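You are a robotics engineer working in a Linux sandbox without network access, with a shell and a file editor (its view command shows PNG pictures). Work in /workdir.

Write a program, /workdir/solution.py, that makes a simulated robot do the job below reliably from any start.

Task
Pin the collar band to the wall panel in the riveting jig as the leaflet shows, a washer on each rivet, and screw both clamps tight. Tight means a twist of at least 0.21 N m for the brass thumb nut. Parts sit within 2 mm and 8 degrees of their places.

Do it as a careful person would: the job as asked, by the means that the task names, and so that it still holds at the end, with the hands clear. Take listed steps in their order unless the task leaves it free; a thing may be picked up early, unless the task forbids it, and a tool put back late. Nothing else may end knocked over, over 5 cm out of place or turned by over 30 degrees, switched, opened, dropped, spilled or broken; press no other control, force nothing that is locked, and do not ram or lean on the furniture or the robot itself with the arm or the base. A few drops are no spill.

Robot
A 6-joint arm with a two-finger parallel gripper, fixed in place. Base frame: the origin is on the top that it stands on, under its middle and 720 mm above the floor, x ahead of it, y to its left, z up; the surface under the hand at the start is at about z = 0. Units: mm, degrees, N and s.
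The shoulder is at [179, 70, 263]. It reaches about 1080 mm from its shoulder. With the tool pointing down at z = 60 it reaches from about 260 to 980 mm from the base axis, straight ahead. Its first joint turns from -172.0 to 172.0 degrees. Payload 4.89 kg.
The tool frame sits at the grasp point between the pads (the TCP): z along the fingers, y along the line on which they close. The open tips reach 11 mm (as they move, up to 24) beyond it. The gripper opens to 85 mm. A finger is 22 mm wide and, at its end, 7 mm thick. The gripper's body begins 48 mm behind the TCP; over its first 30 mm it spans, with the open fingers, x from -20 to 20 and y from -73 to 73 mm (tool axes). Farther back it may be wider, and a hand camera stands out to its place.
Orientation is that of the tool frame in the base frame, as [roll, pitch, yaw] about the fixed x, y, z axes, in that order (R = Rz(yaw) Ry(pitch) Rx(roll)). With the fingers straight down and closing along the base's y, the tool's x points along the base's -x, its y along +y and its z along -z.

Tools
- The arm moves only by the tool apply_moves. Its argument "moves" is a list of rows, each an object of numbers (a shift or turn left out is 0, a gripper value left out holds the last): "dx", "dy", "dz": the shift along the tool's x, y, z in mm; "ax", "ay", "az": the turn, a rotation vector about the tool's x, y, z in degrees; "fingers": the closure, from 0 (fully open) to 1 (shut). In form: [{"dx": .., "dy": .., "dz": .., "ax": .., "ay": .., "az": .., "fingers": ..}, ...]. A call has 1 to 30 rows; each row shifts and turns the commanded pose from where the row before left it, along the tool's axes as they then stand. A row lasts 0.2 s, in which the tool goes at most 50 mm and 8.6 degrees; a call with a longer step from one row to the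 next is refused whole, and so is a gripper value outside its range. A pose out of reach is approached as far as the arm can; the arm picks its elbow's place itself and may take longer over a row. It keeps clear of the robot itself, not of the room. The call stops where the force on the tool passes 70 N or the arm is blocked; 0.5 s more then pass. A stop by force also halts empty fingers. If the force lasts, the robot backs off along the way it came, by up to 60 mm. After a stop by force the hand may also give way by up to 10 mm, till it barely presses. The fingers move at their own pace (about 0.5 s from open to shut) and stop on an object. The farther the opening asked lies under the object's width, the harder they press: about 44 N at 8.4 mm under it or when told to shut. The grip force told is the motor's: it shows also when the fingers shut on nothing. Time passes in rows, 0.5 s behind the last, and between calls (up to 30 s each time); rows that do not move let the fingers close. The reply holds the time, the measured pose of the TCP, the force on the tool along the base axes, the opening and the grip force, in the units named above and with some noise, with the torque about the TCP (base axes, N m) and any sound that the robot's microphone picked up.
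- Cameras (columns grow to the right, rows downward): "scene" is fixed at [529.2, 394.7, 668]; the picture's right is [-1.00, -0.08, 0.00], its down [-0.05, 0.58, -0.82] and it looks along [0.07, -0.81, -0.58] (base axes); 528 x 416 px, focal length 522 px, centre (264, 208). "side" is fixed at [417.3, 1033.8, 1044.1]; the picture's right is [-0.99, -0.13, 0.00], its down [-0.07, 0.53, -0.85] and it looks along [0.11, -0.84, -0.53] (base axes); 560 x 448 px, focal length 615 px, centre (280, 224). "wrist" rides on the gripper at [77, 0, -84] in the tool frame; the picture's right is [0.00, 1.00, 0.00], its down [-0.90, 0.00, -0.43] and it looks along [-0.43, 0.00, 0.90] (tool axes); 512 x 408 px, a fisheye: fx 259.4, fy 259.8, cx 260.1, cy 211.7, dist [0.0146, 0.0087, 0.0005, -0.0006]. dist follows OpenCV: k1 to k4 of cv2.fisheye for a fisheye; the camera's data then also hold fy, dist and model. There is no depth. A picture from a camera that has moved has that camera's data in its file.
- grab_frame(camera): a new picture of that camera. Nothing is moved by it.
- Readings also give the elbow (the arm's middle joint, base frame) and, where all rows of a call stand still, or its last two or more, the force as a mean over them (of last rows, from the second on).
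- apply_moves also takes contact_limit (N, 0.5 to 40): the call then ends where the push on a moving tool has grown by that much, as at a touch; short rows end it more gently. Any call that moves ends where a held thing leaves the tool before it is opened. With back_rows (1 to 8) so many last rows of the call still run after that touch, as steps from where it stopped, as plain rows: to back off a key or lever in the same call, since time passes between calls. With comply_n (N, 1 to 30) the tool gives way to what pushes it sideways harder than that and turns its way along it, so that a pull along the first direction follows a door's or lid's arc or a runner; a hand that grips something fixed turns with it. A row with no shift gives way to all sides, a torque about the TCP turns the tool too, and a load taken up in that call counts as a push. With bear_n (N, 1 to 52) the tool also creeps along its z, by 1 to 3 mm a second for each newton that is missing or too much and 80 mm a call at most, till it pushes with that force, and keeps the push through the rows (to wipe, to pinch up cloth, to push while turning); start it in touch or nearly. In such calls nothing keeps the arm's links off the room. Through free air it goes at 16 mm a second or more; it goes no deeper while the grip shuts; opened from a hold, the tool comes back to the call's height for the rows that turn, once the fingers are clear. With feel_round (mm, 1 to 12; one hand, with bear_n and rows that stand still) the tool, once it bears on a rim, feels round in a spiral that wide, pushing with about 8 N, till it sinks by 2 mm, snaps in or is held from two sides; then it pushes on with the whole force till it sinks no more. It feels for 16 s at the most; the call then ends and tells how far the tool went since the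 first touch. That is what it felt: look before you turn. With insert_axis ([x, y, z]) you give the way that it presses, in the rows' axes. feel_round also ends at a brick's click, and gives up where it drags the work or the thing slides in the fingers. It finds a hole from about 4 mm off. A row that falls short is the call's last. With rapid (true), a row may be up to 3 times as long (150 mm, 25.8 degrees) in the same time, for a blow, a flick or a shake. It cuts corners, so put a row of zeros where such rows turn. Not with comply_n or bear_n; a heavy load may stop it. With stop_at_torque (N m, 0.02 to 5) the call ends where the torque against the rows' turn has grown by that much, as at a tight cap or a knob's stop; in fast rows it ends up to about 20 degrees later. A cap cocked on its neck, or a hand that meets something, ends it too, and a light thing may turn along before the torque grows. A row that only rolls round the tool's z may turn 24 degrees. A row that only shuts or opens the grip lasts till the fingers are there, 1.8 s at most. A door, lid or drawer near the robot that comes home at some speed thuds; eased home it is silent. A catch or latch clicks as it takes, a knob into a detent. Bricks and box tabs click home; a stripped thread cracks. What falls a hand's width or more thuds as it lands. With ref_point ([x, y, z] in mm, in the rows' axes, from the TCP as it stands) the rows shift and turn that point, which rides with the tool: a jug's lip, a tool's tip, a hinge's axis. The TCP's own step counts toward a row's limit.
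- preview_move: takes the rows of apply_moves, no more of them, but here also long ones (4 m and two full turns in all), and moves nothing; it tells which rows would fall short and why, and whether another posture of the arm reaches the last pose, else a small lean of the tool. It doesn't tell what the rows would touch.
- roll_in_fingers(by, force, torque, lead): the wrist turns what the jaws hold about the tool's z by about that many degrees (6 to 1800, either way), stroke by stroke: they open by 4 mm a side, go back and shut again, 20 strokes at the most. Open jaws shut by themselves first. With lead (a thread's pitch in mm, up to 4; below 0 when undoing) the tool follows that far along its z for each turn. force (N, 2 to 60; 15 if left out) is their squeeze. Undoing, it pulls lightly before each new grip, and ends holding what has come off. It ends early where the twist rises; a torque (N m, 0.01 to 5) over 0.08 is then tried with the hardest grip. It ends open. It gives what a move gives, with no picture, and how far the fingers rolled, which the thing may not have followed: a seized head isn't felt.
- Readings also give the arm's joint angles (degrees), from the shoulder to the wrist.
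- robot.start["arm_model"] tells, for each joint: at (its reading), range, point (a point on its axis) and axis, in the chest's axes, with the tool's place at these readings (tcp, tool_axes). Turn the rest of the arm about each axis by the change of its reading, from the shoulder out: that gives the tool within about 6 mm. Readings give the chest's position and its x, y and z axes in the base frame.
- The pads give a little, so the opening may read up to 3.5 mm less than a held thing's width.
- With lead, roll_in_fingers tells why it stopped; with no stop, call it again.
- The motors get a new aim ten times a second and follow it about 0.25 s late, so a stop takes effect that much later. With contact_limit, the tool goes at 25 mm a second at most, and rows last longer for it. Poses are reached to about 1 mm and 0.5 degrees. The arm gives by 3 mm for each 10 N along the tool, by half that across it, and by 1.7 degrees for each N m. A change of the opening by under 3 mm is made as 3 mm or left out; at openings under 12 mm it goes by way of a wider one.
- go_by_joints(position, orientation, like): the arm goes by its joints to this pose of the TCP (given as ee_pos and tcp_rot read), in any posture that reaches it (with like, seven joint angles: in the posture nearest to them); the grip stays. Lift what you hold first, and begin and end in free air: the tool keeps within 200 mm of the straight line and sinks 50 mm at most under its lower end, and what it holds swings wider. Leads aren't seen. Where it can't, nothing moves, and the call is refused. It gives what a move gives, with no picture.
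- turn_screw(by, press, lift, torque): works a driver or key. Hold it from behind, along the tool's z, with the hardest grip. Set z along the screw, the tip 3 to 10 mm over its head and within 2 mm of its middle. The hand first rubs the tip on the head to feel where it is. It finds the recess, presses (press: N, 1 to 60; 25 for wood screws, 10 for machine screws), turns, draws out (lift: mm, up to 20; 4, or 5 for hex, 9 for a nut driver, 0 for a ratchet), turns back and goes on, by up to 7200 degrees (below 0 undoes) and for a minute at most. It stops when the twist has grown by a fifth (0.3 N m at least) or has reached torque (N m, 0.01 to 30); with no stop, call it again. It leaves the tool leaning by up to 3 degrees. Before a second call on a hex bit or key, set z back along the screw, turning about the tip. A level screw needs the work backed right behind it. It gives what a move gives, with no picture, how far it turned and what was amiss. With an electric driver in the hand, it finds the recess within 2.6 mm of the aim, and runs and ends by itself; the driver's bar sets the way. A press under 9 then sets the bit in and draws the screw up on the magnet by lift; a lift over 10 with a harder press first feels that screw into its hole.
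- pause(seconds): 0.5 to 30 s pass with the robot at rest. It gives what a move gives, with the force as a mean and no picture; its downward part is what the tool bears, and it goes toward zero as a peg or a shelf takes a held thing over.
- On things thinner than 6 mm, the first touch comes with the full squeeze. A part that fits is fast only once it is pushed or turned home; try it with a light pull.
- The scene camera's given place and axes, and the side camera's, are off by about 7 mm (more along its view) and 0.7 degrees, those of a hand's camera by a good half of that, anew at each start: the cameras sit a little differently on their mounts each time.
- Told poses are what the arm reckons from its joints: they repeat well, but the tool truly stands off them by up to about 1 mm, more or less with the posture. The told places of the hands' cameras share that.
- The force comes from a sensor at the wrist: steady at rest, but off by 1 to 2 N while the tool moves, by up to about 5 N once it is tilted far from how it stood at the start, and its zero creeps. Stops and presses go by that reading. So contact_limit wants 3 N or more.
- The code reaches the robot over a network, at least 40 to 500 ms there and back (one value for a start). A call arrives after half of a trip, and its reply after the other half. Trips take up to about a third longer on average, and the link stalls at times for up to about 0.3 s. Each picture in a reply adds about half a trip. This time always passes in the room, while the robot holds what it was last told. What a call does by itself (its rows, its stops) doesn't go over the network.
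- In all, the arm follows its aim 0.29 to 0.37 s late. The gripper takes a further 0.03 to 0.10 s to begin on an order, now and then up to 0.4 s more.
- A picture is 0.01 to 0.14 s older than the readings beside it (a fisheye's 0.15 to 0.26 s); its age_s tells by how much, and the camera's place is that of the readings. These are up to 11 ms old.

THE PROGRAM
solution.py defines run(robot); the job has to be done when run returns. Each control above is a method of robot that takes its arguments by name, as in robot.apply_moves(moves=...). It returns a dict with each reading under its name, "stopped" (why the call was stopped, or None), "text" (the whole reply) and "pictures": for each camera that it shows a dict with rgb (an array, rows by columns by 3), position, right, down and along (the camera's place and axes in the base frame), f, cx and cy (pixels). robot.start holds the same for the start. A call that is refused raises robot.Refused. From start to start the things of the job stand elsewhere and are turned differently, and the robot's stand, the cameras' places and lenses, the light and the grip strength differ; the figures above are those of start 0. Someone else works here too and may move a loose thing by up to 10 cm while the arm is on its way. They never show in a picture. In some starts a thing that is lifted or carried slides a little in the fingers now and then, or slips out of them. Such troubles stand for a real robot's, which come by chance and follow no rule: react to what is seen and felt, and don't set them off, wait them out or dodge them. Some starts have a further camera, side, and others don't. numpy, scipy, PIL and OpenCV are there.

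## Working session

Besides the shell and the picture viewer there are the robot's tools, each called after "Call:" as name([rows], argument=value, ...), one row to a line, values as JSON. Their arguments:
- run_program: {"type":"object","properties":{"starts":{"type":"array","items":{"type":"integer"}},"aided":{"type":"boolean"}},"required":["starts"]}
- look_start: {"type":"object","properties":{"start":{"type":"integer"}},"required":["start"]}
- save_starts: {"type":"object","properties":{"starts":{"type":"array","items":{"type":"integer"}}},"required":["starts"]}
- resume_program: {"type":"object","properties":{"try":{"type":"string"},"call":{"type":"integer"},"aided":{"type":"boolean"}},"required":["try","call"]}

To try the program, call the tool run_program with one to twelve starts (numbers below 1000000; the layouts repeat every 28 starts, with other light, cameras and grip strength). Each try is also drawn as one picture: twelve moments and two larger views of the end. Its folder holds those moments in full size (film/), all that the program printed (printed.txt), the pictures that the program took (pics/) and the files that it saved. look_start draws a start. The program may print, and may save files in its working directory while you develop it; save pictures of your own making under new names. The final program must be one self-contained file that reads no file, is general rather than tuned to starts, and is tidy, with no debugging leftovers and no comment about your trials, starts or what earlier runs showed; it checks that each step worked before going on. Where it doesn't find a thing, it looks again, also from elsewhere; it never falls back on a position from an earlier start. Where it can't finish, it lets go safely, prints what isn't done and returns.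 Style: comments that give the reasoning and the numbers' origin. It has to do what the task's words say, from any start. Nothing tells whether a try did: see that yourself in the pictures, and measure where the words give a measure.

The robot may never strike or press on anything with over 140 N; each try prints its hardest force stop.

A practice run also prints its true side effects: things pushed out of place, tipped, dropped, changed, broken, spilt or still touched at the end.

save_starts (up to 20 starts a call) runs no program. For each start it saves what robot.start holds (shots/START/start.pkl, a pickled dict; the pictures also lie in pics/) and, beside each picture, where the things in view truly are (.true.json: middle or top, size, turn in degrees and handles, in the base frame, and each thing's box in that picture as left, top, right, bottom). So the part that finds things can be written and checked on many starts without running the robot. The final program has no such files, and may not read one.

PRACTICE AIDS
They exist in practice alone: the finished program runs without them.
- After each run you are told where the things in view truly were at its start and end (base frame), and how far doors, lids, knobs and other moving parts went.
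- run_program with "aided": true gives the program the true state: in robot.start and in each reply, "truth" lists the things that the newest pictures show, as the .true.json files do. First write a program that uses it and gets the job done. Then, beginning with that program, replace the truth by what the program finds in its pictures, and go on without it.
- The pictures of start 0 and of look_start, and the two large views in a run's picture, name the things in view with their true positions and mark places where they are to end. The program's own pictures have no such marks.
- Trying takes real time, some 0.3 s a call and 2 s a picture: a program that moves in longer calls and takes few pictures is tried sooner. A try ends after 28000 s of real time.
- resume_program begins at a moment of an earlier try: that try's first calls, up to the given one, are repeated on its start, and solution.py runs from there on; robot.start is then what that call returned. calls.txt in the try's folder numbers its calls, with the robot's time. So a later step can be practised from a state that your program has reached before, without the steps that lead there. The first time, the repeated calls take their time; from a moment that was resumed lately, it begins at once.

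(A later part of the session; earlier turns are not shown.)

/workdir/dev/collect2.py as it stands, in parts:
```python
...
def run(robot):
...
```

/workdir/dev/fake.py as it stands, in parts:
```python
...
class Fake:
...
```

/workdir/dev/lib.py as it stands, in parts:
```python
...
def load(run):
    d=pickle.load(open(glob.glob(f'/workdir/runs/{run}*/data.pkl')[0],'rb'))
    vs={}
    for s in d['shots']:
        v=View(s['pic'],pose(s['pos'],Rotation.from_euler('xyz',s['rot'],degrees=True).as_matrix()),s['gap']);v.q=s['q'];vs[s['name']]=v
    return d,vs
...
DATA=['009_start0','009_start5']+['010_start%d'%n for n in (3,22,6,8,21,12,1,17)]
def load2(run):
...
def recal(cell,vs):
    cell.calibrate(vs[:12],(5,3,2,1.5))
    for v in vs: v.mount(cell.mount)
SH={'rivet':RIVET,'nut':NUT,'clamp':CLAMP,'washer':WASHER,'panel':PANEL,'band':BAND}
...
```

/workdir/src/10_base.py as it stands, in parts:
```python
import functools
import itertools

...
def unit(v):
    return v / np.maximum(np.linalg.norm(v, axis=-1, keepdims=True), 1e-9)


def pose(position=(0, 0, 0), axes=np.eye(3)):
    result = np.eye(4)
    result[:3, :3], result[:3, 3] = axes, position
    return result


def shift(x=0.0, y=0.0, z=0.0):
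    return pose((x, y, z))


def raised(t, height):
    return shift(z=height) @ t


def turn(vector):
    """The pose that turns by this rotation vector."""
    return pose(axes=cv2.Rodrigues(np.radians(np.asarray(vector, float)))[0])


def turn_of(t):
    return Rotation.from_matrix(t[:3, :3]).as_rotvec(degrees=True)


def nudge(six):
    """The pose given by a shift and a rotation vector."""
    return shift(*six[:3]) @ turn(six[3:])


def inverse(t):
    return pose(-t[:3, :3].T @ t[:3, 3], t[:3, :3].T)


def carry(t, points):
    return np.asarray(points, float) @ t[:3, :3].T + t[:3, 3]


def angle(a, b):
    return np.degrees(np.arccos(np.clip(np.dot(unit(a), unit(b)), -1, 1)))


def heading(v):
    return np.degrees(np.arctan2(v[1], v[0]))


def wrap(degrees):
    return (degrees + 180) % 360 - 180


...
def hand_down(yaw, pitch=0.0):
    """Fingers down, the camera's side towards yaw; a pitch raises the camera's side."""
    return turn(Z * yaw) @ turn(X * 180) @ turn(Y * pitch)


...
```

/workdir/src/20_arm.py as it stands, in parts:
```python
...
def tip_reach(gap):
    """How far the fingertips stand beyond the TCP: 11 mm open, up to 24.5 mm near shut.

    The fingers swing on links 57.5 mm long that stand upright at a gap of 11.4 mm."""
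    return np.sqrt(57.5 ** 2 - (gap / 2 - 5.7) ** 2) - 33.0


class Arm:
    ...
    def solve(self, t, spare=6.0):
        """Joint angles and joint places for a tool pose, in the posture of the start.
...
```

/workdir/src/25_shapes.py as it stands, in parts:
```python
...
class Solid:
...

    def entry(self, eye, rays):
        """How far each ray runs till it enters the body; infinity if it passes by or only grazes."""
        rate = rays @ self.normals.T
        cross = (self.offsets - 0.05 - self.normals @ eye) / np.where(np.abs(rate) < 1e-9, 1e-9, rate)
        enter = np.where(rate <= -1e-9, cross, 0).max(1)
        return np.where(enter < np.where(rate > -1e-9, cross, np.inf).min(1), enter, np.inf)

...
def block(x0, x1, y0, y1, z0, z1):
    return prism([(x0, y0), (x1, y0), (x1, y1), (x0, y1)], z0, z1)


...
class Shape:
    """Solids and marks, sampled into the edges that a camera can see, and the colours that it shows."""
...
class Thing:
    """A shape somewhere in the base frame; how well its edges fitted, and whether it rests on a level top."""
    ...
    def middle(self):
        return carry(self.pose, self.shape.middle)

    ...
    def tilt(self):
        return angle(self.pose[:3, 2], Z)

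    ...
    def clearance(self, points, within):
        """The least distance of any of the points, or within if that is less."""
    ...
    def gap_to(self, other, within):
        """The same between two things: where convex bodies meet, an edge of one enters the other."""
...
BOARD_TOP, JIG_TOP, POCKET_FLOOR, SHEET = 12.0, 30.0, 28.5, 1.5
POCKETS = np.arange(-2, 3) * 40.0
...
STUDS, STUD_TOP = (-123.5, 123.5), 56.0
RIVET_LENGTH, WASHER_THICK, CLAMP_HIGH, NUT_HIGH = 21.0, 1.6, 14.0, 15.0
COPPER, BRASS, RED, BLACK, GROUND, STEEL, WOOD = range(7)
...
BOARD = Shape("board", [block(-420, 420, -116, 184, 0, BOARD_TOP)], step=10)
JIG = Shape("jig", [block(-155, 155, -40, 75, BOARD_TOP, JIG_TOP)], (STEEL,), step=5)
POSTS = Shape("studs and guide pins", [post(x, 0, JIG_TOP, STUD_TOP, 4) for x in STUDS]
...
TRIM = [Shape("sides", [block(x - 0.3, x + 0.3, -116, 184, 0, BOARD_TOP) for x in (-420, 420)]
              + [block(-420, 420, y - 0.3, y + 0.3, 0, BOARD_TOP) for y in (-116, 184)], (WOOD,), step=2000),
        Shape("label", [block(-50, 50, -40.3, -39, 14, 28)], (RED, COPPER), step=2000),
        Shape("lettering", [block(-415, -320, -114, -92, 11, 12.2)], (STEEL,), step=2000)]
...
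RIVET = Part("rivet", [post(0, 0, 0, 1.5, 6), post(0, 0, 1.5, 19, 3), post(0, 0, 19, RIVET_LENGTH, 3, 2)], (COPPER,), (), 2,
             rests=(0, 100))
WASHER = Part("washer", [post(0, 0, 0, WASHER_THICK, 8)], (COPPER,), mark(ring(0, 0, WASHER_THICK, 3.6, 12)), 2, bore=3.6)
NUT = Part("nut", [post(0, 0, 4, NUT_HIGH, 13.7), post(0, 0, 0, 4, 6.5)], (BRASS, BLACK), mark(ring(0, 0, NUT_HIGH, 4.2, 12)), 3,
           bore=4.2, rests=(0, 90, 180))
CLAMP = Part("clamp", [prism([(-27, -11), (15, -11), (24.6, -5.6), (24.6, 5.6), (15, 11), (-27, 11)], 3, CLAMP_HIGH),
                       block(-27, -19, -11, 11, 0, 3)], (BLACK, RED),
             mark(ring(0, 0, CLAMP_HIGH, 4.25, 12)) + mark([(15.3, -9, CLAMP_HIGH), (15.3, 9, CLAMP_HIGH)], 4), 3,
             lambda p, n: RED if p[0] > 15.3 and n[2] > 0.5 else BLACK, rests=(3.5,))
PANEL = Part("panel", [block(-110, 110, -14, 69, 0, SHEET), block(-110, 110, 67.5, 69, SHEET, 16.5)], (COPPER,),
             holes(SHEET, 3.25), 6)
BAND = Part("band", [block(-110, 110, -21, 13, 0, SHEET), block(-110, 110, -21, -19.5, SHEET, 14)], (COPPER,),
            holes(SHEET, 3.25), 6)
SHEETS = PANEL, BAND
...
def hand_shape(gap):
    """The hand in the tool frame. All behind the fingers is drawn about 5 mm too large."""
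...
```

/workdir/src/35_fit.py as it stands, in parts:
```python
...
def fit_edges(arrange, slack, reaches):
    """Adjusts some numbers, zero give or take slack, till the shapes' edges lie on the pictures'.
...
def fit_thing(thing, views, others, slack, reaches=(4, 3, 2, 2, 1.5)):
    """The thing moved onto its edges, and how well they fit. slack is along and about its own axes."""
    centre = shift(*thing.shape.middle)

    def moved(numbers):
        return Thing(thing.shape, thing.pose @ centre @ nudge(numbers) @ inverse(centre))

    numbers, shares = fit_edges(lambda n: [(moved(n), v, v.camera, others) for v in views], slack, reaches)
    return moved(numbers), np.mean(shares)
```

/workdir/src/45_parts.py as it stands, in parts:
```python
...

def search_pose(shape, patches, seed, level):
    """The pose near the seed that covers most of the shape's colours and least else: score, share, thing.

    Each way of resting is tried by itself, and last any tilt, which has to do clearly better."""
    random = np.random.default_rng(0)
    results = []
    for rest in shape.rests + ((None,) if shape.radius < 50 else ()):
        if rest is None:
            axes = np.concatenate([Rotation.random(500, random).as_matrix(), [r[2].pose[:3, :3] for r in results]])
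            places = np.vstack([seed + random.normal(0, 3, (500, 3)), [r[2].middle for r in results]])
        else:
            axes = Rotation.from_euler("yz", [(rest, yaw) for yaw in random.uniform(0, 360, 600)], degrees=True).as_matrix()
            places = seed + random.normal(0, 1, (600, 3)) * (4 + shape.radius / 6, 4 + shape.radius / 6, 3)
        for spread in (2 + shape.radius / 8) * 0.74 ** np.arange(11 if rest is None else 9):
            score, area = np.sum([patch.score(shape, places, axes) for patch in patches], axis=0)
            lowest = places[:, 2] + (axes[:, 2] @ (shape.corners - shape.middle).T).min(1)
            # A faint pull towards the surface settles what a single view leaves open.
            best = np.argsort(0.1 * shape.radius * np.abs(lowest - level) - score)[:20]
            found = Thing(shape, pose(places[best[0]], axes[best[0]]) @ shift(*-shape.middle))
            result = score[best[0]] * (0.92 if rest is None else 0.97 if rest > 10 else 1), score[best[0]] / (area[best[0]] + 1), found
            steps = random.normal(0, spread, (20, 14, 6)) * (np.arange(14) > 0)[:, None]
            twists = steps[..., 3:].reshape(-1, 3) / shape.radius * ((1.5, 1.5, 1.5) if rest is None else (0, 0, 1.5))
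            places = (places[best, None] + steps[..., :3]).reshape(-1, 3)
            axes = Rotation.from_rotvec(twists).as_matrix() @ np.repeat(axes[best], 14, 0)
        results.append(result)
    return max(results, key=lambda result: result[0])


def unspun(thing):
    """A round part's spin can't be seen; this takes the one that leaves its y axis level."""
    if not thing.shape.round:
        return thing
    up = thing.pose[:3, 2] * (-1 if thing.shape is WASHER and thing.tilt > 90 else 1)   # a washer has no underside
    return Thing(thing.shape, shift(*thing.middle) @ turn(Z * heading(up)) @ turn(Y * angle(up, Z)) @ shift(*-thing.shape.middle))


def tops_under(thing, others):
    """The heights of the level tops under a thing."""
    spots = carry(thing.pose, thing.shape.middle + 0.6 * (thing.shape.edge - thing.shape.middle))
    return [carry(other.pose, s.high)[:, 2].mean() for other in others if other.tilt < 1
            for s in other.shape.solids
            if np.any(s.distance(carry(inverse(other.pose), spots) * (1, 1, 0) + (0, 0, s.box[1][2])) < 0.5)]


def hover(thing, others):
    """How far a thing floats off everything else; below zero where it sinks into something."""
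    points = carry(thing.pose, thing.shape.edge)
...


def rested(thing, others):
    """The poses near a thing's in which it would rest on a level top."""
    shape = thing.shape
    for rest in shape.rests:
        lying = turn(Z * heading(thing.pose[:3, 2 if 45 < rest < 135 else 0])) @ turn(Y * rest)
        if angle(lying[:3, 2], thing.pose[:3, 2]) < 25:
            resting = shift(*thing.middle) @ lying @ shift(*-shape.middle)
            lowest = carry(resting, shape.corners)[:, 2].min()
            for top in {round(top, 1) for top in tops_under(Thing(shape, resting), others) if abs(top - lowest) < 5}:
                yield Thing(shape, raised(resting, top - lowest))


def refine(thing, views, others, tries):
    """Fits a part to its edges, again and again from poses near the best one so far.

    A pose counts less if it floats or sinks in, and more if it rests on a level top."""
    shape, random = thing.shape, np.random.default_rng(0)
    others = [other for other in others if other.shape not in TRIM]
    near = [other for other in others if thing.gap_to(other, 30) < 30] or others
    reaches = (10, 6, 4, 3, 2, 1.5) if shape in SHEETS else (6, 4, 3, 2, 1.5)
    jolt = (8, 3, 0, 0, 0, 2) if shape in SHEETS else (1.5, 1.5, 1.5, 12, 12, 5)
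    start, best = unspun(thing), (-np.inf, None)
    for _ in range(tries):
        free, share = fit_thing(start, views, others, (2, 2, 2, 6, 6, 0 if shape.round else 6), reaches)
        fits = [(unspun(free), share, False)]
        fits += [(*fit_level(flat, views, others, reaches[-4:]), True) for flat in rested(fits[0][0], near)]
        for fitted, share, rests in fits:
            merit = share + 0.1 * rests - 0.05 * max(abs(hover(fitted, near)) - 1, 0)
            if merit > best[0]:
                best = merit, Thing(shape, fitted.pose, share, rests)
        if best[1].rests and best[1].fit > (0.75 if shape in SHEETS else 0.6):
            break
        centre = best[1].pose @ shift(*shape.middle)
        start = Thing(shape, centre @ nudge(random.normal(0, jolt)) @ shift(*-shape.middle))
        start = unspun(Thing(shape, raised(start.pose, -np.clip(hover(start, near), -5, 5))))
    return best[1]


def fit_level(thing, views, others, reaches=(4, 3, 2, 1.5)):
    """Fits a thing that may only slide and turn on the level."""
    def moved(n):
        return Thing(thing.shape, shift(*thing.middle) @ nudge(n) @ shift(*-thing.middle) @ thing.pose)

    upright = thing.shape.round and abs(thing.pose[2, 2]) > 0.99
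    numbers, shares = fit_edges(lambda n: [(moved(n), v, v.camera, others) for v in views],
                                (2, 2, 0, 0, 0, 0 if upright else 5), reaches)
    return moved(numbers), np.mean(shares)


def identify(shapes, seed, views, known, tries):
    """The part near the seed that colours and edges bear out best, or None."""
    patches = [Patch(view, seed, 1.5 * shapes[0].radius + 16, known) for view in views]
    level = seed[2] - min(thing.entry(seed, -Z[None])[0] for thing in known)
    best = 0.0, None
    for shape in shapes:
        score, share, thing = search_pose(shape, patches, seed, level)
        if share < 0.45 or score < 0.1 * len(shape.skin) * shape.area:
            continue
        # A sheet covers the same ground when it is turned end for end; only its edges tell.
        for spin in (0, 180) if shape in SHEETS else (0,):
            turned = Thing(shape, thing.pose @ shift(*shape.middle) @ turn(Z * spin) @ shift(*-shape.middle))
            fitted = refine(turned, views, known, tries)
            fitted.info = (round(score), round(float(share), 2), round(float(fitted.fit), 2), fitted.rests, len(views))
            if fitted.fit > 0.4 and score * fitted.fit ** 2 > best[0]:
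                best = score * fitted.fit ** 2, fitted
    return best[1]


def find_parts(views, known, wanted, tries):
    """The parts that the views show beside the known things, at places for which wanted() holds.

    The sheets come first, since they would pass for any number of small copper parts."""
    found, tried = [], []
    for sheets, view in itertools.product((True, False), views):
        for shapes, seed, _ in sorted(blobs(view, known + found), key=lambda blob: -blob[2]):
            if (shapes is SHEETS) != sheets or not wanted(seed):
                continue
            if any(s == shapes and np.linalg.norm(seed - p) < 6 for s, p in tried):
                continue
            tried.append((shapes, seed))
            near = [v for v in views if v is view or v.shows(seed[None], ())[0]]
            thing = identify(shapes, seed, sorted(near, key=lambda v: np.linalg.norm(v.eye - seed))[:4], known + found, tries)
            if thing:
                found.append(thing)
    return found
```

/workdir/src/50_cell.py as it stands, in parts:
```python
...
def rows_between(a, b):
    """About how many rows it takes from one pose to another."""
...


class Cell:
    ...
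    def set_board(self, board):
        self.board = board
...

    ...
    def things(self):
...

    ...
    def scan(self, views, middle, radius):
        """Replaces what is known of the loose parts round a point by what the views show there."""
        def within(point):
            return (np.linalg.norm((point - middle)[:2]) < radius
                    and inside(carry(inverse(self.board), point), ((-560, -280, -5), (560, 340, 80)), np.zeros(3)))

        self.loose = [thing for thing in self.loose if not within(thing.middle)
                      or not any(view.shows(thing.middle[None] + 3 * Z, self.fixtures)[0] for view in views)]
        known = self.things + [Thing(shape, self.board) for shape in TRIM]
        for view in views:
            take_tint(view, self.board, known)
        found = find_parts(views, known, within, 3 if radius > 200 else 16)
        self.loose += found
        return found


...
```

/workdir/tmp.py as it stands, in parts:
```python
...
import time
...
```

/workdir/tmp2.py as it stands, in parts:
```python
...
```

```bash
cd /workdir && python3 - <<'EOF'
p='src/45_parts.py';s=open(p).read()
a=s.index('def search_pose');b=s.index('def unspun')
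s=s[:a]+'''def search_poses(shape, patches, seed, level):
    """Poses near the seed that cover most of the shape's colours and least else: score, share, thing.

    There is one for each way of resting and, for the small parts, one at any tilt."""
    random = np.random.default_rng(0)
    results = []
    for rest in shape.rests + (() if shape in SHEETS else (None,)):
        if rest is None:
            axes = Rotation.random(700, random).as_matrix()
            places = seed + random.normal(0, 3, (700, 3))
        else:
            axes = Rotation.from_euler("yz", [(rest, yaw) for yaw in random.uniform(0, 360, 600)], degrees=True).as_matrix()
            places = seed + random.normal(0, 1, (600, 3)) * (4 + shape.radius / 6, 4 + shape.radius / 6, 3)
        for spread in (2 + shape.radius / 8) * 0.74 ** np.arange(11 if rest is None else 9):
            score, area = np.sum([patch.score(shape, places, axes) for patch in patches], axis=0)
            lowest = places[:, 2] + (axes[:, 2] @ (shape.corners - shape.middle).T).min(1)
            # A faint pull towards the surface settles what a single view leaves open.
            best = np.argsort(0.1 * shape.radius * np.abs(lowest - level) - score)[:20]
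            found = Thing(shape, pose(places[best[0]], axes[best[0]]) @ shift(*-shape.middle))
            result = score[best[0]], score[best[0]] / (area[best[0]] + 1), found
            steps = random.normal(0, spread, (20, 14, 6)) * (np.arange(14) > 0)[:, None]
            twists = steps[..., 3:].reshape(-1, 3) / shape.radius * ((1.5, 1.5, 1.5) if rest is None else (0, 0, 1.5))
            places = (places[best, None] + steps[..., :3]).reshape(-1, 3)
            axes = Rotation.from_rotvec(twists).as_matrix() @ np.repeat(axes[best], 14, 0)
        results.append(result)
    return sorted(results, key=lambda result: -result[0])


'''+s[b:]
s=s.replace('''            for top in {round(top, 1) for top in tops_under(Thing(shape, resting), others) if abs(top - lowest) < 5}:
                yield Thing(shape, raised(resting, top - lowest))''','''            for top in np.unique(np.round(tops_under(Thing(shape, resting), others), 1)):
                if abs(top - lowest) < 4 + shape.radius / 12:
                    yield Thing(shape, raised(resting, top - lowest))''')
a=s.index('def refine');b=s.index('def fit_level')
s=s[:a]+'''def refine(starts, views, others, tries):
    """Fits a part to its edges from each of some poses, then from poses near the best one so far.

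    A pose counts less if it floats or sinks in, and more if it rests on a level top."""
    shape, random = starts[0].shape, np.random.default_rng(0)
    others = [other for other in others if other.shape not in TRIM]
    near = [other for other in others if starts[0].gap_to(other, 30) < 30] or others
    reaches = (10, 6, 4, 3, 2, 1.5) if shape in SHEETS else (6, 4, 3, 2, 1.5)
    jolt = (10, 3, 0, 0, 0, 2) if shape in SHEETS else (1.5, 1.5, 1.5, 14, 14, 5)
    best = -np.inf, None
    for attempt in range(len(starts) + tries):
        if attempt < len(starts):
            start = unspun(starts[attempt])
        else:
            start = (best[1] if attempt % 3 else starts[attempt // 3 % len(starts)]).nudged(random.normal(0, jolt))
            start = unspun(Thing(shape, raised(start.pose, -np.clip(hover(start, near), -5, 5))))
        free, share = fit_thing(start, views, others, (2, 2, 2, 6, 6, 0 if shape.round else 6), reaches)
        fits = [(unspun(free), share, False)]
        fits += [(*fit_level(flat, views, others, reaches), True) for flat in rested(start if shape in SHEETS else fits[0][0], near)]
        for fitted, share, rests in fits:
            merit = share + 0.1 * rests - 0.05 * max(abs(hover(fitted, near)) - 1, 0)
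            if merit > best[0]:
                best = merit, Thing(shape, fitted.pose, share, rests)
        if best[1].rests and best[1].tilt < 10 and best[1].fit > (0.78 if shape in SHEETS else 0.65):
            break
    return best[1]


'''+s[b:]
a=s.index('    best = 0.0, None\n    for shape in shapes');b=s.index('def find_parts')
s=s[:a]+'''    best = 0.0, None
    for shape in shapes:
        results = search_poses(shape, patches, seed, level)
        score, share, _ = results[0]
        if share > 0.5 and score > 0.1 * len(shape.skin) * shape.area:
            # A sheet covers the same ground when it is turned end for end; only its edges tell.
            starts = [thing.nudged((0, 0, 0, 0, 0, spin)) for other_score, _, thing in results if other_score > 0.8 * score
                      for spin in ((0, 180) if shape in SHEETS else (0,))]
            fitted = refine(starts, views, known, tries)
            fitted.info = (round(score), round(float(share), 2), round(float(fitted.fit), 2), fitted.rests, len(views))
            if fitted.fit > 0.4 and score * fitted.fit ** 2 > best[0]:
                best = score * fitted.fit ** 2, fitted
    return best[1]


'''+s[b:]
open(p,'w').write(s)
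p='src/25_shapes.py';s=open(p).read()
s=s.replace('''    def entry(self, eye, rays):
        eye, rays = carry(inverse(self.pose), eye)''','''    def nudged(self, six):
        """The thing shifted along its own axes and turned about its middle."""
        return Thing(self.shape, self.pose @ shift(*self.shape.middle) @ nudge(six) @ shift(*-self.shape.middle))

    def entry(self, eye, rays):
        eye, rays = carry(inverse(self.pose), eye)''')
open(p,'w').write(s)
p='src/35_fit.py';s=open(p).read()
a=s.index('    centre = shift(*thing.shape.middle)')
s=s[:a]+'''    numbers, shares = fit_edges(lambda n: [(thing.nudged(n), v, v.camera, others) for v in views], slack, reaches)
    return thing.nudged(numbers), np.mean(shares)
'''
open(p,'w').write(s)
EOF
python3 tmp2.py 2>&1 | head -20; OMP_NUM_THREADS=1 OPENBLAS_NUM_THREADS=1 python3 tmp.py 2>&1 | head -60
```

```text
nut 780 -380 1.0 [(array([ 781.5, -380.3,   12.8]), 63, (1199, 0.94, 0.64, False, 2))] [([780.0, -380.0, 13.0], 63)]
nut 479 -774 1.0 [(array([ 479.5, -773.4,   12.8]), 57, (1259, 0.96, 0.68, False, 2))] [([479.0, -774.0, 13.0], 57)]
nut 561 -229 1.0 [(array([ 562.6, -232.8,   13.9]), 90, (1331, 0.94, 0.49, True, 2))] [([561.0, -229.0, 12.0], 51)]
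clamp 308 -209 1.0 [(array([ 308. , -209.7,   22.2]), 31, (2349, 0.85, 0.85, False, 2))] [([308.0, -209.0, 22.0], 31)]
rivet 209 -884 1.4 [(array([ 209.1, -884.6,    4.5]), 100, (332, 0.96, 0.62, True, 2))] [([209.0, -884.0, 5.0], 100)]
rivet 488 -727 1.5 [(array([ 488. , -725.2,    4.5]), 100, (335, 0.97, 0.53, True, 2))] [([488.0, -727.0, 5.0], 100)]
009_start0 18.2s rivet 0.81/0.53 nut 0.95/0.62 clamp 0.88/0.78 washer 0.73/1.00 panel 0.79/0.84 band 0.83/0.73
   clamp 416 -125: clamp [416.0, -125.0, 18.0] err [-1.1  0.3 -1.2] tilt 3/3 (2512, 0.9, 0.78, False, 2)
009_start5 16.1s rivet 0.96/0.50 nut 0.97/0.54 clamp 0.88/0.86 washer 0.94/0.86 panel 0.90/0.92 band 0.95/0.88
   nut 561 -229: nut [561.0, -229.0, 12.0] err [ 1.3 -3.2  1.9] tilt 90/51 (1335, 0.97, 0.54, True, 2)
010_start3 17.3s rivet 0.58/0.52 nut 0.85/0.67 clamp 0.86/0.79 washer 0.94/0.86 panel 0.91/0.89 band 0.87/0.79
   nut 411 -536: nut [411.0, -536.0, 20.0] err [-0.2  1.3 -0.8] tilt 4/0 (1523, 0.98, 0.77, False, 2)
   clamp 431 -810: EXTRA rivet [361. 141.  16.] (97, 0.58, 0.8, True, 2)
010_start22 16.3s rivet 0.95/0.62 nut 0.98/0.69 clamp 0.87/0.74 washer 0.95/0.79 panel 0.88/0.80 band 0.75/0.70
010_start6 14.5s rivet 0.96/0.59 nut 0.99/0.69 clamp 0.91/0.85 washer 0.95/0.89 panel 0.90/0.84 band 0.86/0.83
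010_start8 14.7s rivet 0.77/0.68 nut 0.99/0.68 clamp 0.88/0.80 washer 0.96/0.83 panel 0.93/0.88 band 0.87/0.75
   rivet 395 -504: EXTRA rivet [155. 177.  22.] (263, 0.85, 0.68, True, 2)
   rivet 384 -471: EXTRA rivet [125. 192.  10.] (279, 0.92, 0.8, True, 2)
010_start21 11.3s rivet 0.94/0.65 nut 0.93/0.62 clamp 0.87/0.76 washer 0.93/0.91 panel 0.79/0.87 band 0.72/0.84
   nut 780 -380: nut [780.0, -380.0, 13.0] err [ 1.6  0.5 -0.5] tilt 71/63 (1192, 0.93, 0.62, False, 2)
010_start12 17.8s rivet 0.87/0.66 nut 0.97/0.69 clamp 0.87/0.82 washer 0.96/0.81 panel 0.78/0.86 band 0.73/0.71
   rivet 427 -855: rivet [427.0, -855.0, 23.0] err [ 0.3 -0.4  0.8] tilt 2/0 (279, 0.87, 0.71, False, 2)
   rivet 217 -829: rivet [217.0, -829.0, 23.0] err [ 0.7 -0.   0.5] tilt 0/0 (326, 0.97, 0.78, False, 2)
010_start1 16.2s rivet 0.96/0.71 nut 0.98/0.67 clamp 0.88/0.75 washer 0.95/0.84 panel 0.95/0.88 band 0.84/0.75
   rivet 472 -206: rivet [472.0, -206.0, 23.0] err [ 1.2 -1.   0.3] tilt 1/0 (325, 0.98, 0.78, False, 2)
010_start17 12.1s rivet 0.90/0.63 nut 0.99/0.66 clamp 0.86/0.80 washer 0.94/0.91 panel 0.76/0.87 band 0.79/0.83
```

```bash
cd /workdir && python3 - <<'EOF'
p='src/45_parts.py';s=open(p).read()
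s=s.replace('''            start = (best[1] if attempt % 3 else starts[attempt // 3 % len(starts)]).nudged(random.normal(0, jolt))
''','''            start = best[1].nudged(random.normal(0, jolt) * (1, 1, 1, *[1 + attempt % 3] * 3))
''')
s=s.replace("(1.5, 1.5, 1.5, 14, 14, 5)","(1.2, 1.2, 1.2, 5, 10, 3)").replace("(10, 3, 0, 0, 0, 2)","(10, 3, 0, 0, 0, 1)")
s=s.replace("if other_score > 0.8 * score","if other_score > 0.7 * score")
open(p,'w').write(s)
p='src/50_cell.py';s=open(p).read()
s=s.replace("3 if radius > 200 else 16","3 if radius > 200 else 24")
open(p,'w').write(s)
EOF
python3 tmp2.py 2>&1 | head -20; OMP_NUM_THREADS=1 OPENBLAS_NUM_THREADS=1 python3 tmp.py 2>&1 | grep -v "tilt [0-4]/[0-4]" | head -40
```

```text
nut 780 -380 1.3 [(array([ 781.6, -380.3,   12.9]), 62, (1199, 0.94, 0.62, False, 2))] [([780.0, -380.0, 13.0], 63)]
nut 479 -774 1.4 [(array([ 478. , -771.2,   13.9]), 90, (1259, 0.96, 0.47, True, 2))] [([479.0, -774.0, 13.0], 57)]
nut 561 -229 1.5 [(array([ 562.4, -232.2,   13.9]), 90, (1331, 0.94, 0.52, True, 2))] [([561.0, -229.0, 12.0], 51)]
clamp 308 -209 1.2 [(array([ 308. , -209.7,   22.2]), 31, (2349, 0.85, 0.83, False, 2))] [([308.0, -209.0, 22.0], 31)]
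rivet 209 -884 1.9 [(array([ 209.1, -884.6,    4.5]), 100, (332, 0.96, 0.63, True, 2))] [([209.0, -884.0, 5.0], 100)]
rivet 488 -727 2.0 [(array([ 487.7, -726. ,    4.5]), 100, (335, 0.97, 0.49, True, 2))] [([488.0, -727.0, 5.0], 100)]
009_start0 25.1s rivet 0.81/0.53 nut 0.95/0.62 clamp 0.88/0.78 washer 0.73/1.00 panel 0.79/0.84 band 0.83/0.73
009_start5 21.5s rivet 0.96/0.50 nut 0.97/0.54 clamp 0.88/0.86 washer 0.94/0.86 panel 0.90/0.92 band 0.95/0.88
   nut 561 -229: nut [561.0, -229.0, 12.0] err [ 1.2 -3.2  1.9] tilt 90/51 (1335, 0.97, 0.54, True, 2)
010_start3 24.0s rivet 0.58/0.48 nut 0.85/0.65 clamp 0.86/0.77 washer 0.94/0.86 panel 0.89/0.89 band 0.82/0.79
   clamp 431 -810: EXTRA rivet [354. 136.  16.] (97, 0.58, 0.64, True, 2)
010_start22 24.3s rivet 0.95/0.62 nut 0.98/0.69 clamp 0.87/0.74 washer 0.96/0.77 panel 0.88/0.80 band 0.75/0.70
010_start6 18.1s rivet 0.96/0.59 nut 0.99/0.69 clamp 0.91/0.85 washer 0.95/0.89 panel 0.90/0.84 band 0.86/0.83
010_start8 21.2s rivet 0.77/0.68 nut 0.99/0.68 clamp 0.88/0.80 washer 0.96/0.83 panel 0.93/0.88 band 0.87/0.75
   rivet 395 -504: EXTRA rivet [155. 177.  22.] (263, 0.85, 0.68, True, 2)
   rivet 384 -471: EXTRA rivet [125. 192.  10.] (279, 0.92, 0.8, True, 2)
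010_start21 14.3s rivet 0.94/0.65 nut 0.93/0.62 clamp 0.87/0.76 washer 0.93/0.91 panel 0.79/0.87 band 0.72/0.84
   nut 780 -380: nut [780.0, -380.0, 13.0] err [ 1.3  0.6 -0.1] tilt 71/63 (1192, 0.93, 0.62, False, 2)
010_start12 25.8s rivet 0.87/0.66 nut 0.97/0.53 clamp 0.87/0.82 washer 0.96/0.81 panel 0.78/0.86 band 0.73/0.71
   nut 479 -774: nut [479.0, -774.0, 13.0] err [-0.9  0.3  0.9] tilt 90/57 (1266, 0.97, 0.53, True, 2)
010_start1 24.9s rivet 0.96/0.71 nut 0.98/0.67 clamp 0.88/0.75 washer 0.95/0.84 panel 0.95/0.88 band 0.84/0.75
010_start17 17.5s rivet 0.90/0.63 nut 0.99/0.66 clamp 0.86/0.80 washer 0.94/0.91 panel 0.76/0.87 band 0.79/0.83
```

```bash
cd /workdir && python3 - <<'EOF'
p='src/45_parts.py';s=open(p).read()
s=s.replace('''        results.append(result)
    return sorted(results, key=lambda result: -result[0])
''','''        results.append(result)
    return sorted(results, key=lambda result: -result[0])


def rivals(thing, patches, count):
    """Other attitudes at the thing's place, 25 degrees apart, that cover the colours nearly as well."""
    axes = Rotation.random(1500, np.random.default_rng(0)).as_matrix()
    score = np.sum([patch.score(thing.shape, np.tile(thing.middle, (len(axes), 1)), axes)[0] for patch in patches], axis=0)
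    for _ in range(count):
        best = axes[score.argmax()]
        score[axes[:, :, 2] @ best[:, 2] > np.cos(np.radians(25))] = -np.inf
        yield Thing(thing.shape, pose(thing.middle, best) @ shift(*-thing.shape.middle))
''')
s=s.replace('''            starts = [thing.nudged((0, 0, 0, 0, 0, spin)) for other_score, _, thing in results if other_score > 0.7 * score
                      for spin in ((0, 180) if shape in SHEETS else (0,))]
''','''            starts = [thing for other_score, _, thing in results if other_score > 0.7 * score]
            starts += [starts[0].nudged((0, 0, 0, 0, 0, 180))] if shape in SHEETS else rivals(starts[0], patches, tries)
''')
s=s.replace("* (1, 1, 1, *[1 + attempt % 3] * 3))",")").replace("random.normal(0, jolt) )","random.normal(0, jolt))").replace("(1.2, 1.2, 1.2, 5, 10, 3)","(1.2, 1.2, 1.2, 10, 10, 4)")
open(p,'w').write(s)
p='src/50_cell.py';s=open(p).read()
s=s.replace("3 if radius > 200 else 24","2 if radius > 200 else 12")
open(p,'w').write(s)
EOF
python3 tmp2.py 2>&1 | head -20; OMP_NUM_THREADS=1 OPENBLAS_NUM_THREADS=1 python3 tmp.py 2>&1 | grep -v "tilt [0-4]/[0-4]" | head -40
```

```text
nut 780 -380 1.3 [(array([ 781.6, -380.3,   12.7]), 63, (1199, 0.94, 0.63, False, 2))] [([780.0, -380.0, 13.0], 63)]
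nut 479 -774 1.3 [(array([ 478.1, -774.2,   13.9]), 90, (1259, 0.96, 0.57, True, 2))] [([479.0, -774.0, 13.0], 57)]
nut 561 -229 1.2 [(array([ 562. , -228.8,   12.3]), 53, (1331, 0.94, 0.75, False, 2))] [([561.0, -229.0, 12.0], 51)]
clamp 308 -209 1.3 [(array([ 308. , -209.7,   22.2]), 31, (2349, 0.85, 0.84, False, 2))] [([308.0, -209.0, 22.0], 31)]
rivet 209 -884 2.0 [(array([ 209.1, -884.6,    4.5]), 100, (332, 0.96, 0.62, True, 2))] [([209.0, -884.0, 5.0], 100)]
rivet 488 -727 1.9 [(array([ 488. , -725.2,    4.5]), 100, (335, 0.97, 0.53, True, 2))] [([488.0, -727.0, 5.0], 100)]
009_start0 20.6s rivet 0.81/0.54 nut 0.95/0.62 clamp 0.88/0.78 washer 0.73/1.00 panel 0.79/0.84 band 0.83/0.73
009_start5 16.9s rivet 0.96/0.48 nut 0.97/0.74 clamp 0.88/0.86 washer 0.94/0.86 panel 0.90/0.92 band 0.95/0.88
010_start3 21.1s rivet 0.58/0.49 nut 0.85/0.64 clamp 0.86/0.77 washer 0.94/0.86 panel 0.89/0.89 band 0.82/0.79
   clamp 431 -810: EXTRA rivet [362. 139.  17.] (97, 0.58, 0.66, False, 2)
010_start22 21.2s rivet 0.95/0.62 nut 0.98/0.69 clamp 0.87/0.74 washer 0.96/0.77 panel 0.88/0.80 band 0.75/0.70
010_start6 14.4s rivet 0.96/0.59 nut 0.99/0.69 clamp 0.91/0.85 washer 0.95/0.89 panel 0.90/0.84 band 0.86/0.83
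010_start8 17.2s rivet 0.77/0.68 nut 0.99/0.68 clamp 0.88/0.80 washer 0.96/0.83 panel 0.93/0.88 band 0.87/0.75
   rivet 395 -504: EXTRA rivet [155. 177.  22.] (263, 0.85, 0.68, True, 2)
   rivet 384 -471: EXTRA rivet [125. 192.  10.] (279, 0.92, 0.8, True, 2)
010_start21 12.6s rivet 0.94/0.65 nut 0.93/0.60 clamp 0.87/0.76 washer 0.93/0.91 panel 0.79/0.87 band 0.72/0.84
   nut 780 -380: nut [780.0, -380.0, 13.0] err [ 1.3  0.6 -0.3] tilt 72/63 (1192, 0.93, 0.6, False, 2)
010_start12 19.9s rivet 0.87/0.66 nut 0.97/0.56 clamp 0.87/0.82 washer 0.96/0.81 panel 0.78/0.86 band 0.73/0.71
   nut 479 -774: nut [479.0, -774.0, 13.0] err [-0.8 -0.2  0.9] tilt 90/57 (1266, 0.97, 0.56, True, 2)
010_start1 19.2s rivet 0.96/0.71 nut 0.98/0.67 clamp 0.88/0.75 washer 0.95/0.84 panel 0.95/0.88 band 0.84/0.75
010_start17 14.8s rivet 0.90/0.61 nut 0.99/0.66 clamp 0.86/0.80 washer 0.94/0.91 panel 0.76/0.87 band 0.79/0.83
```

```bash
cd /workdir && python3 - <<'EOF'
p='src/25_shapes.py';s=open(p).read()
s=s.replace("bore=4.2, rests=(0, 90, 180))","bore=4.2, rests=(0, 180))")
s=s.replace('''JIG = Shape("jig", [block(-155, 155, -40, 75, BOARD_TOP, JIG_TOP)], (STEEL,), step=5)''','''JIG = Shape("jig", [block(-155, 155, -40, 75, BOARD_TOP, JIG_TOP)], (STEEL,), step=5)''')
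open(p,'w').write(s)
p='src/10_base.py';s=open(p).read()
s=s.replace("import functools\n","import collections\nimport functools\n")
open(p,'w').write(s)
EOF
cat > src/60_grasps.py <<'EOF'


# ---------------------------------------------------------------------------
# Choosing how to take a part and where to bring it
# ---------------------------------------------------------------------------

# A way to pinch a part, in its own frame: the point between the pads, the directions in which they
# may close, the width there, how far the fingertips go below the point, how far the point lies
# towards the camera (which then sees the part past the pads), the tilts about the closing line at
# which the part can be laid down, and a cost.
Pinch = collections.namedtuple("Pinch", "point across width depth forward lays cost")
ROUND = [carry(turn(Z * a), X) for a in range(0, 360, 15)]
PINCHES = {
    RIVET: [Pinch((0, 0, 17), ROUND, 6, 4.5, 5, (0, 100, -100), 0), Pinch((0, 0, 13), ROUND, 6, 3.1, 0, (0, 100, -100), 3),
            Pinch((0, 0, 15), ROUND, 6, 2.7, 0, (0, 100, -100), 6), Pinch((0, 0, 18), ROUND, 6, 2.2, 0, (0, 100, -100), 12)],
    WASHER: [Pinch((0, 0, 0.8), ROUND, 16.3, 2.3, 4, (0,), 0), Pinch((0, 0, 0.8), ROUND, 16.3, 0.6, 4, (0,), 10)],
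    NUT: [Pinch((0, 0, 9.5), ROUND, 27.4, depth, 0, (0, 90, -90), cost) for depth, cost in ((4.5, 0), (2.5, 5))],
    CLAMP: [Pinch((x, 0, z), (Y, -Y), 22, depth, 0, (0,), abs(x + 3) + cost)
            for x in (-3, 5, -12, -20) for z, depth, cost in ((8.5, 4.5, 0), (11, 3, 8))]
    + [Pinch((-1.2, 0, 8.5), (X, -X), 51.6, 4.5, 0, (0, 90, -90), 40)],
    PANEL: [Pinch((x, 68.25, 11), (Y, -Y), SHEET, 7.5, 0, (0,), abs(x) / 2) for x in range(-80, 81, 20)],
    BAND: [Pinch((x, -20.25, 9.5), (Y, -Y), SHEET, 6, 0, (0,), abs(x) / 2) for x in range(-80, 81, 10)],
}
PITCHES = -40, 56   # beyond these the camera, or the box opposite it, hangs lower than the fingertips
HOVER = 32.0        # from this high the camera sees the part under the fingertips

# hand is the tool's pose at the grasp; goal is the part's pose where it is let go, its seat if final.
Plan = collections.namedtuple("Plan", "pinch hand goal final")


def opening(pinch):
    """The gap for taking and letting go: 4.5 mm to spare a side. Under 12 mm the jaws would make a detour."""
    return max(pinch.width + 9, 13)


def grasps(thing):
    """(cost, pinch, tool pose) for every way of taking a thing, whether there is room or not."""
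    for pinch in PINCHES[thing.shape]:
        for y in np.array(pinch.across) @ thing.pose[:3, :3].T:
            if abs(y[2]) > 0.6:
                continue
            z = unit(y * y[2] - Z)
            plumb = pose(carry(thing.pose, pinch.point), np.column_stack([np.cross(y, z), y, z]))
            own = heading((-thing.pose[:3, 2] @ z, -thing.pose[:3, 2] @ plumb[:3, 0]))
            for pitch in [own] + [p for p in (0, 15, -15, 25, -30, 35, 45, 55) if abs(p - own) > 8]:
                if PITCHES[0] <= pitch <= PITCHES[1]:
                    # A pitched pad dips a corner. The point then lies in the middle of that corner.
                    sine, cosine = abs(np.sin(np.radians(pitch))), np.cos(np.radians(pitch))
                    from_side = min(pinch.depth / (2 * sine + 1e-9), 11)
                    from_tip = (pinch.depth - from_side * sine) / cosine
                    x = pinch.forward if abs(pitch) < 10 else np.sign(pitch) * (from_side - 11)
                    hand = plumb @ turn(Y * pitch) @ shift(-x, 0, from_tip - tip_reach(pinch.width))
                    yield pinch.cost + abs(pitch - own) / 2 + 20 * abs(y[2]), pinch, hand


def fit_cost(cell, hand, pinch):
    """Infinite if the open hand can't come straight down to this pose; else more for less room."""
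    if cell.arm.solve(hand, 12) is None or cell.arm.solve(raised(hand, HOVER + 20), 12) is None:
        return np.inf
    room = 4.0
    for height in (2, 12, HOVER):
        room = cell.room(raised(hand, height), opening(pinch), room)
        if room < 2:
            return np.inf
    return 5 * (4 - room) + max(abs(cell.arm.solve(hand)[0][5]) - 120, 0) / 10


def cheapest(options, extra):
    """The options (cost, ...) in the order of cost + extra(option), which is worked out only as needed."""
    waiting = []
    for option in sorted(options, key=lambda option: option[0]) + [(np.inf,)]:
        waiting.sort(key=lambda entry: entry[0])
        while waiting and waiting[0][0] <= option[0]:
            yield waiting.pop(0)[1]
        cost = option[0] + extra(option) if np.isfinite(option[0]) else np.inf
        if np.isfinite(cost):
            waiting.append((cost, option))


def seating(cell, thing, pinch, hand, seat):
    """The seat, spun to suit the hand if the part is round; None if it can't be reached with this grasp."""
    shape, back = thing.shape, inverse(thing.pose) @ hand
    askew = angle(back[:3, 2], -Z)
    if askew > {NUT: 1, PANEL: 60, BAND: 60}.get(shape, 31) or thing.tilt > (10 if shape.round else 40):
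        return None
    goals = [seat @ turn(Z * a) for a in (range(0, 360, 15) if shape.round else (0,))]
    options = [(np.linalg.norm(turn_of(inverse(hand) @ goal @ back)) / 40, goal) for goal in goals]
    for _, goal in cheapest(options, lambda option: fit_cost(cell, option[1] @ back, pinch)):
        return goal
    return None


def free_spots(cell, thing):
    """Places on the board or the bench where the thing can lie well clear of all else, nearest first."""
    others = [other for other in cell.things[1:] if other is not thing and other.shape is not BOARD]
    spots = [carry(cell.board, (x, y, BOARD_TOP if -116 < y < 184 else 0))
             for x in range(-380, 381, 40) for y in (-190, -85, 105, 130, 155, 250)]
    margin = 30 + (0 if thing.shape in SHEETS else thing.shape.radius)
    for spot in sorted(spots, key=lambda spot: np.linalg.norm(spot - thing.middle)):
        if 380 < np.linalg.norm((spot - cell.arm.hub)[:2]) < 800 \
                and all(other.clearance(spot[None] + 6 * Z, margin) >= margin for other in others):
            yield spot


def layings(cell, thing, pinch, hand, lay, spots):
    """Poses in which a thing so held can be set down with that tilt; the last 15 degrees it may drop into."""
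    hold = inverse(hand) @ thing.pose
    wanted = wrap(lay - heading((-hold[2, 2], -hold[0, 2])))
    pitch = np.clip(wanted, PITCHES[0] + 8, PITCHES[1] - 6)
    if abs(wanted - pitch) > 15:
        return
    for spot in spots:
        options = []
        for yaw in range(0, 360, 30):
            axes = pose(axes=(hand_down(yaw, pitch) @ hold)[:3, :3]) @ shift(*-thing.shape.middle)
            goal = shift(*spot) @ raised(axes, -carry(axes, thing.shape.corners)[:, 2].min())
            options.append((abs(wrap(yaw - heading(hand[:3, 0]))) / 30, goal))
        for _, goal in cheapest(options, lambda option: fit_cost(cell, option[1] @ inverse(hold), pinch)):
            laid = Thing(thing.shape, raised(goal, 6))
            if all(laid.gap_to(other, 5) >= 5 for other in cell.things if other is not thing):
                yield goal


def plans(cell, thing, seat, steps=2):
    """Ways to bring a thing on, best first: straight to its seat; else upright to a free spot, to be
    taken anew there; else on its side to a free spot from where it can be stood up."""
    options = [(cost + rows_between(cell.arm.pose, hand) / 6, pinch, hand) for cost, pinch, hand in grasps(thing)]
    usable = []

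    def extra(option):
        _, pinch, hand = option
        shut = Thing(hand_shape(round(pinch.width + 1.6)), hand)   # the pads must meet the part at the pinch alone
        return fit_cost(cell, hand, pinch) if shut.clearance(carry(thing.pose, thing.shape.edge), 1) > 0 else np.inf

    for _, pinch, hand in cheapest(options, extra):
        usable.append((pinch, hand))
        goal = seating(cell, thing, pinch, hand, seat)
        if goal is not None:
            yield Plan(pinch, hand, goal, True)
    spots = list(itertools.islice(free_spots(cell, thing), 12))
    for upright, (pinch, hand) in itertools.product((True, False)[:steps], usable):
        for lay in pinch.lays[:1] if upright else pinch.lays[1:]:
            for goal in itertools.islice(layings(cell, thing, pinch, hand, lay, spots), 12):
                if upright or next(plans(cell, Thing(thing.shape, goal), seat, 1), None):
                    yield Plan(pinch, hand, goal, False)
                    break
EOF
cat > dev/seats.py <<'EOF'
def seats(board):
    top=JIG_TOP+2*SHEET
    return ([(RIVET,board@shift(x,0,POCKET_FLOOR)) for x in POCKETS]+[(PANEL,board@shift(z=JIG_TOP)),(BAND,board@shift(z=JIG_TOP+SHEET))]
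      +[(WASHER,board@shift(x,0,top)) for x in POCKETS]+[(CLAMP,board@shift(x,0,JIG_TOP)@turn(Z*(180 if x>0 else 0))) for x in STUDS]
      +[(NUT,board@shift(x,0,JIG_TOP+CLAMP_HIGH)) for x in STUDS])
EOF
cat > tmp.py <<'EOF'
exec(open('dev/lib.py').read());exec(open('dev/seats.py').read())
import time
def one(run):
    d,cell,vs=load2(run);recal(cell,vs)
    cell.scan(vs[1:12],cell.board[:3,3],900)
    for name in dict.fromkeys(v.name for v in vs[12:]):
        k,x,y=name.split();c=np.array([float(x),float(y),20])
        if k!='panel' and k!='washer': cell.scan([v for v in vs if v.name==name],c,35)
    pickle.dump([(t.shape.name,t.pose,t.fit,t.rests) for t in cell.loose]+[cell.board],open(f'v/{run}.pkl','wb'))
from multiprocessing import Pool
cv2.setNumThreads(1)
with Pool(2) as p: p.map(one,DATA)
EOF
OMP_NUM_THREADS=1 OPENBLAS_NUM_THREADS=1 python3 tmp.py 2>&1 | head
cat > dev/plantest.py <<'EOF'
exec(open('dev/lib.py').read());exec(open('dev/seats.py').read());exec(open('dev/fake.py').read())
import time
def one(run):
    L=pickle.load(open(f'v/{run}.pkl','rb'));cell=Cell(Fake(int(run.split('start')[1])%28));cell.set_board(L[-1])
    cell.loose=[Thing(SH[n],p,f,r) for n,p,f,r in L[:-1]];out=[];T=time.time()
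    for shape,seat in seats(cell.board):
        c=[t for t in cell.loose if t.shape is shape]
        if not c: out.append('no '+shape.name);continue
        th=max(c,key=lambda t:t.fit);txt=''
        for k in range(4):
            t=time.time();p=next(plans(cell,th,seat),None);dt=time.time()-t
            if p is None: txt+=f' NONE tilt {th.tilt:.0f} {np.round(carry(inverse(cell.board),th.middle))}';break
            pit=lambda h:round(np.degrees(np.arcsin(h[2,0])))
            h2=p.goal@inverse(th.pose)@p.hand
            if not p.final or p.pinch.cost or abs(pit(p.hand))>5 or dt>2: txt+=f" [{th.tilt:.0f}° c{p.pinch.cost:.0f} p{pit(p.hand)}>{pit(h2)} {dt:.0f}s]"
            cell.loose.remove(th)
            if p.final: break
            g=p.goal
            if angle(g[:3,2],Z)<20: g=shift(*g[:2,3],carry(g,shape.corners)[:,2].min())@turn(Z*heading(g[:3,0]))
            th=Thing(shape,g);cell.loose.append(th)
        cell.seated.append(Thing(shape,seat))
        if txt: out.append(shape.name+txt)
    return f"{run} {time.time()-T:.0f}s: "+'; '.join(out)
from multiprocessing import Pool
with Pool(2) as p: print('\n'.join(p.map(one,DATA)))
EOF
OMP_NUM_THREADS=1 OPENBLAS_NUM_THREADS=1 timeout 500 python3 dev/plantest.py 2>&1 | cut -c1-600 | tail -20
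```

```text
Still running in the background as job /tmp/bash_jobs.1000/b4d800c16404 (pid 3036).
```

```bash
cd /workdir && cat /tmp/bash_jobs.1000/b4d800c16404/stdout | head; cat > tmp.py <<'EOF'
exec(open('dev/lib.py').read());exec(open('dev/seats.py').read());exec(open('dev/fake.py').read())
import time,cProfile,pstats
run='010_start6'
L=pickle.load(open(f'v/{run}.pkl','rb'));cell=Cell(Fake(int(run.split('start')[1])%28));cell.set_board(L[-1])
cell.loose=[Thing(SH[n],p,f,r) for n,p,f,r in L[:-1]]
th=[t for t in cell.loose if t.shape is RIVET and t.tilt<5][0]
G=list(grasps(th));print(len(G),len(hand_shape(15).edge))
_,pinch,hand=G[0]
t=time.time()
for g in G[:20]: print(round(g[0]),round(fit_cost(cell,g[2],g[1]),1),end='; ')
print(time.time()-t)
cProfile.run('for g in G[:40]: fit_cost(cell,g[2],g[1])','/tmp/p');pstats.Stats('/tmp/p').sort_stats('cumtime').print_stats(12)
shut = Thing(hand_shape(round(pinch.width + 1.6)), hand);print(shut.clearance(carry(th.pose,th.shape.edge),1))
print(seating(cell,th,pinch,hand,seats(cell.board)[0][1]))
EOF
OMP_NUM_THREADS=1 OPENBLAS_NUM_THREADS=1 timeout 100 python3 tmp.py 2>&1 | cut -c1-300 | grep -v '^$' | head -40
```

```text
768 1640
0 0.0; 8 0.0; 8 0.0; 12 0.0; 15 0.0; 18 0.0; 22 0.0; 28 0.0; 0 0.0; 8 0.9; 8 0.9; 12 3.2; 15 1.5; 18 3.5; 22 5.4; 28 2.2; 0 0.0; 8 5.3; 8 5.3; 12 3.2; 0.1516280174255371
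Fri Dec 25 03:00:10 2026    /tmp/p
         271911 function calls (270951 primitive calls) in 0.382 seconds
   Ordered by: cumulative time
   List reduced from 84 to 12 due to restriction <12>
   ncalls  tottime  percall  cumtime  percall filename:lineno(function)
        1    0.000    0.000    0.382    0.382 {built-in method builtins.exec}
        1    0.000    0.000    0.381    0.381 <string>:1(<module>)
       40    0.001    0.000    0.381    0.010 /workdir/src/60_grasps.py:56(fit_cost)
      120    0.003    0.000    0.360    0.003 /workdir/src/50_cell.py:31(room)
3840/2880    0.006    0.000    0.307    0.000 /workdir/src/25_shapes.py:164(gap_to)
     1852    0.015    0.000    0.244    0.000 /workdir/src/25_shapes.py:154(clearance)
    18560    0.106    0.000    0.193    0.000 /workdir/src/25_shapes.py:57(inside)
    33844    0.069    0.000    0.069    0.000 {method 'reduce' of 'numpy.ufunc' objects}
     9224    0.050    0.000    0.052    0.000 /workdir/src/10_base.py:56(carry)
      240    0.014    0.000    0.041    0.000 /workdir/src/20_arm.py:44(solve)
0.9626046226359222
[[  0.86572702   0.50051646   0.         839.7384822 ]
 [ -0.50051646   0.86572702   0.         -84.98765913]
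 [  0.           0.           1.          28.5       ]
 [  0.           0.           0.           1.        ]]
```

```bash
cd /workdir && python3 - <<'EOF'
p='src/60_grasps.py';s=open(p).read()
a=s.index("    usable = []\n");b=s.index("        goal = seating(")
s=s[:a]+'''    usable = {}

    def kind(hand):
        """Grasps that differ only in a round part's spin lead to the same places."""
        return tuple(np.round((inverse(hand) @ thing.pose)[:3, 2 * thing.shape.round:] * 5).astype(int).flat)

    def extra(option):
        _, pinch, hand = option
        shut = Thing(hand_shape(round(pinch.width + 1.6)), hand)   # the pads must meet the part at the pinch alone
        if kind(hand) in usable or shut.clearance(carry(thing.pose, thing.shape.edge), 1) == 0:
            return np.inf
        return fit_cost(cell, hand, pinch)

    for _, pinch, hand in cheapest(options, extra):
        if kind(hand) in usable:
            continue
        usable[kind(hand)] = pinch, hand
'''+s[b:]
s=s.replace("itertools.product((True, False)[:steps], usable):","itertools.product((True, False)[:steps], usable.values()):")
s=s.replace('''    goals = [seat @ turn(Z * a) for a in''','''    seat = raised(seat, WASHER_DROP * (shape is WASHER))
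    goals = [seat @ turn(Z * a) for a in''')
s=s.replace('''HOVER = 32.0 ''','''WASHER_DROP = 2.5   # the fingertips reach under a washer, so it is let go this much above its seat
HOVER = 32.0 ''')
open(p,'w').write(s)
p='dev/plantest.py';s=open(p).read()
s=s.replace("with Pool(2) as p: print('\\n'.join(p.map(one,DATA)))","with Pool(2) as p:\n    for r in p.imap_unordered(one,DATA): print(r,flush=True)")
open(p,'w').write(s)
EOF
OMP_NUM_THREADS=1 OPENBLAS_NUM_THREADS=1 timeout 300 python3 dev/plantest.py 2>&1 | cut -c1-600 | tail -20
```

```text
009_start5 6s: rivet [100° c6 p0>0 3s] [100° c3 p55>-32 0s]; panel [0° c0 p-30>-30 0s]; band [0° c5 p-30>-30 0s]; nut [53° c0 p25>-28 1s]
009_start0 6s: rivet [100° c6 p0>0 4s] [100° c3 p55>-32 0s]; panel [0° c20 p-15>-15 0s]; band [0° c5 p-30>-30 0s]; no washer
010_start3 2s: rivet NONE tilt 89 [362. 139.  17.]; band [0° c5 p15>15 0s]; clamp [21° c8 p-14>-19 0s]; clamp [11° c8 p7>0 0s]; nut [0° c0 p15>15 0s]
010_start22 5s: rivet [100° c6 p0>0 3s] [100° c3 p55>-32 1s]; band [0° c5 p15>15 0s]; clamp [12° c0 p-12>0 0s]; clamp [3° c40 p-15>-15 0s]
010_start8 2s: no rivet; panel [0° c30 p-15>-15 0s]; band [0° c5 p-30>-30 0s]; clamp [8° c0 p8>0 0s]; nut [0° c0 p-15>-15 0s]
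010_start6 5s: rivet [100° c3 p45>45 3s] [100° c3 p55>-32 1s]; panel [0° c0 p-30>-30 0s]; band [0° c5 p-30>-30 0s]
010_start12 106s: rivet NONE tilt 160 [206.   6.  18.]; rivet NONE tilt 160 [206.   6.  18.]; rivet NONE tilt 160 [206.   6.  18.]; band [0° c5 p15>15 0s]; no washer; nut NONE tilt 89 [335. 192.  13.]
010_start1 2s: panel [0° c30 p-15>-15 0s]; band [0° c5 p-30>-30 0s]; clamp [31° c8 p-25>-25 0s]
010_start17 19s: rivet [100° c6 p0>0 16s] [100° c3 p55>-32 0s]; panel [0° c0 p-30>-30 0s]; band [0° c5 p-30>-30 0s]; clamp [3° c40 p25>25 0s]
010_start21 223s: panel [0° c0 p45>45 0s]; band [0° c5 p-30>-30 0s]; clamp NONE tilt 3 [168. 199.   6.]; clamp NONE tilt 3 [168. 199.   6.]; nut [0° c0 p-15>-15 0s]; nut NONE tilt 63 [-21. 194.  13.]
```

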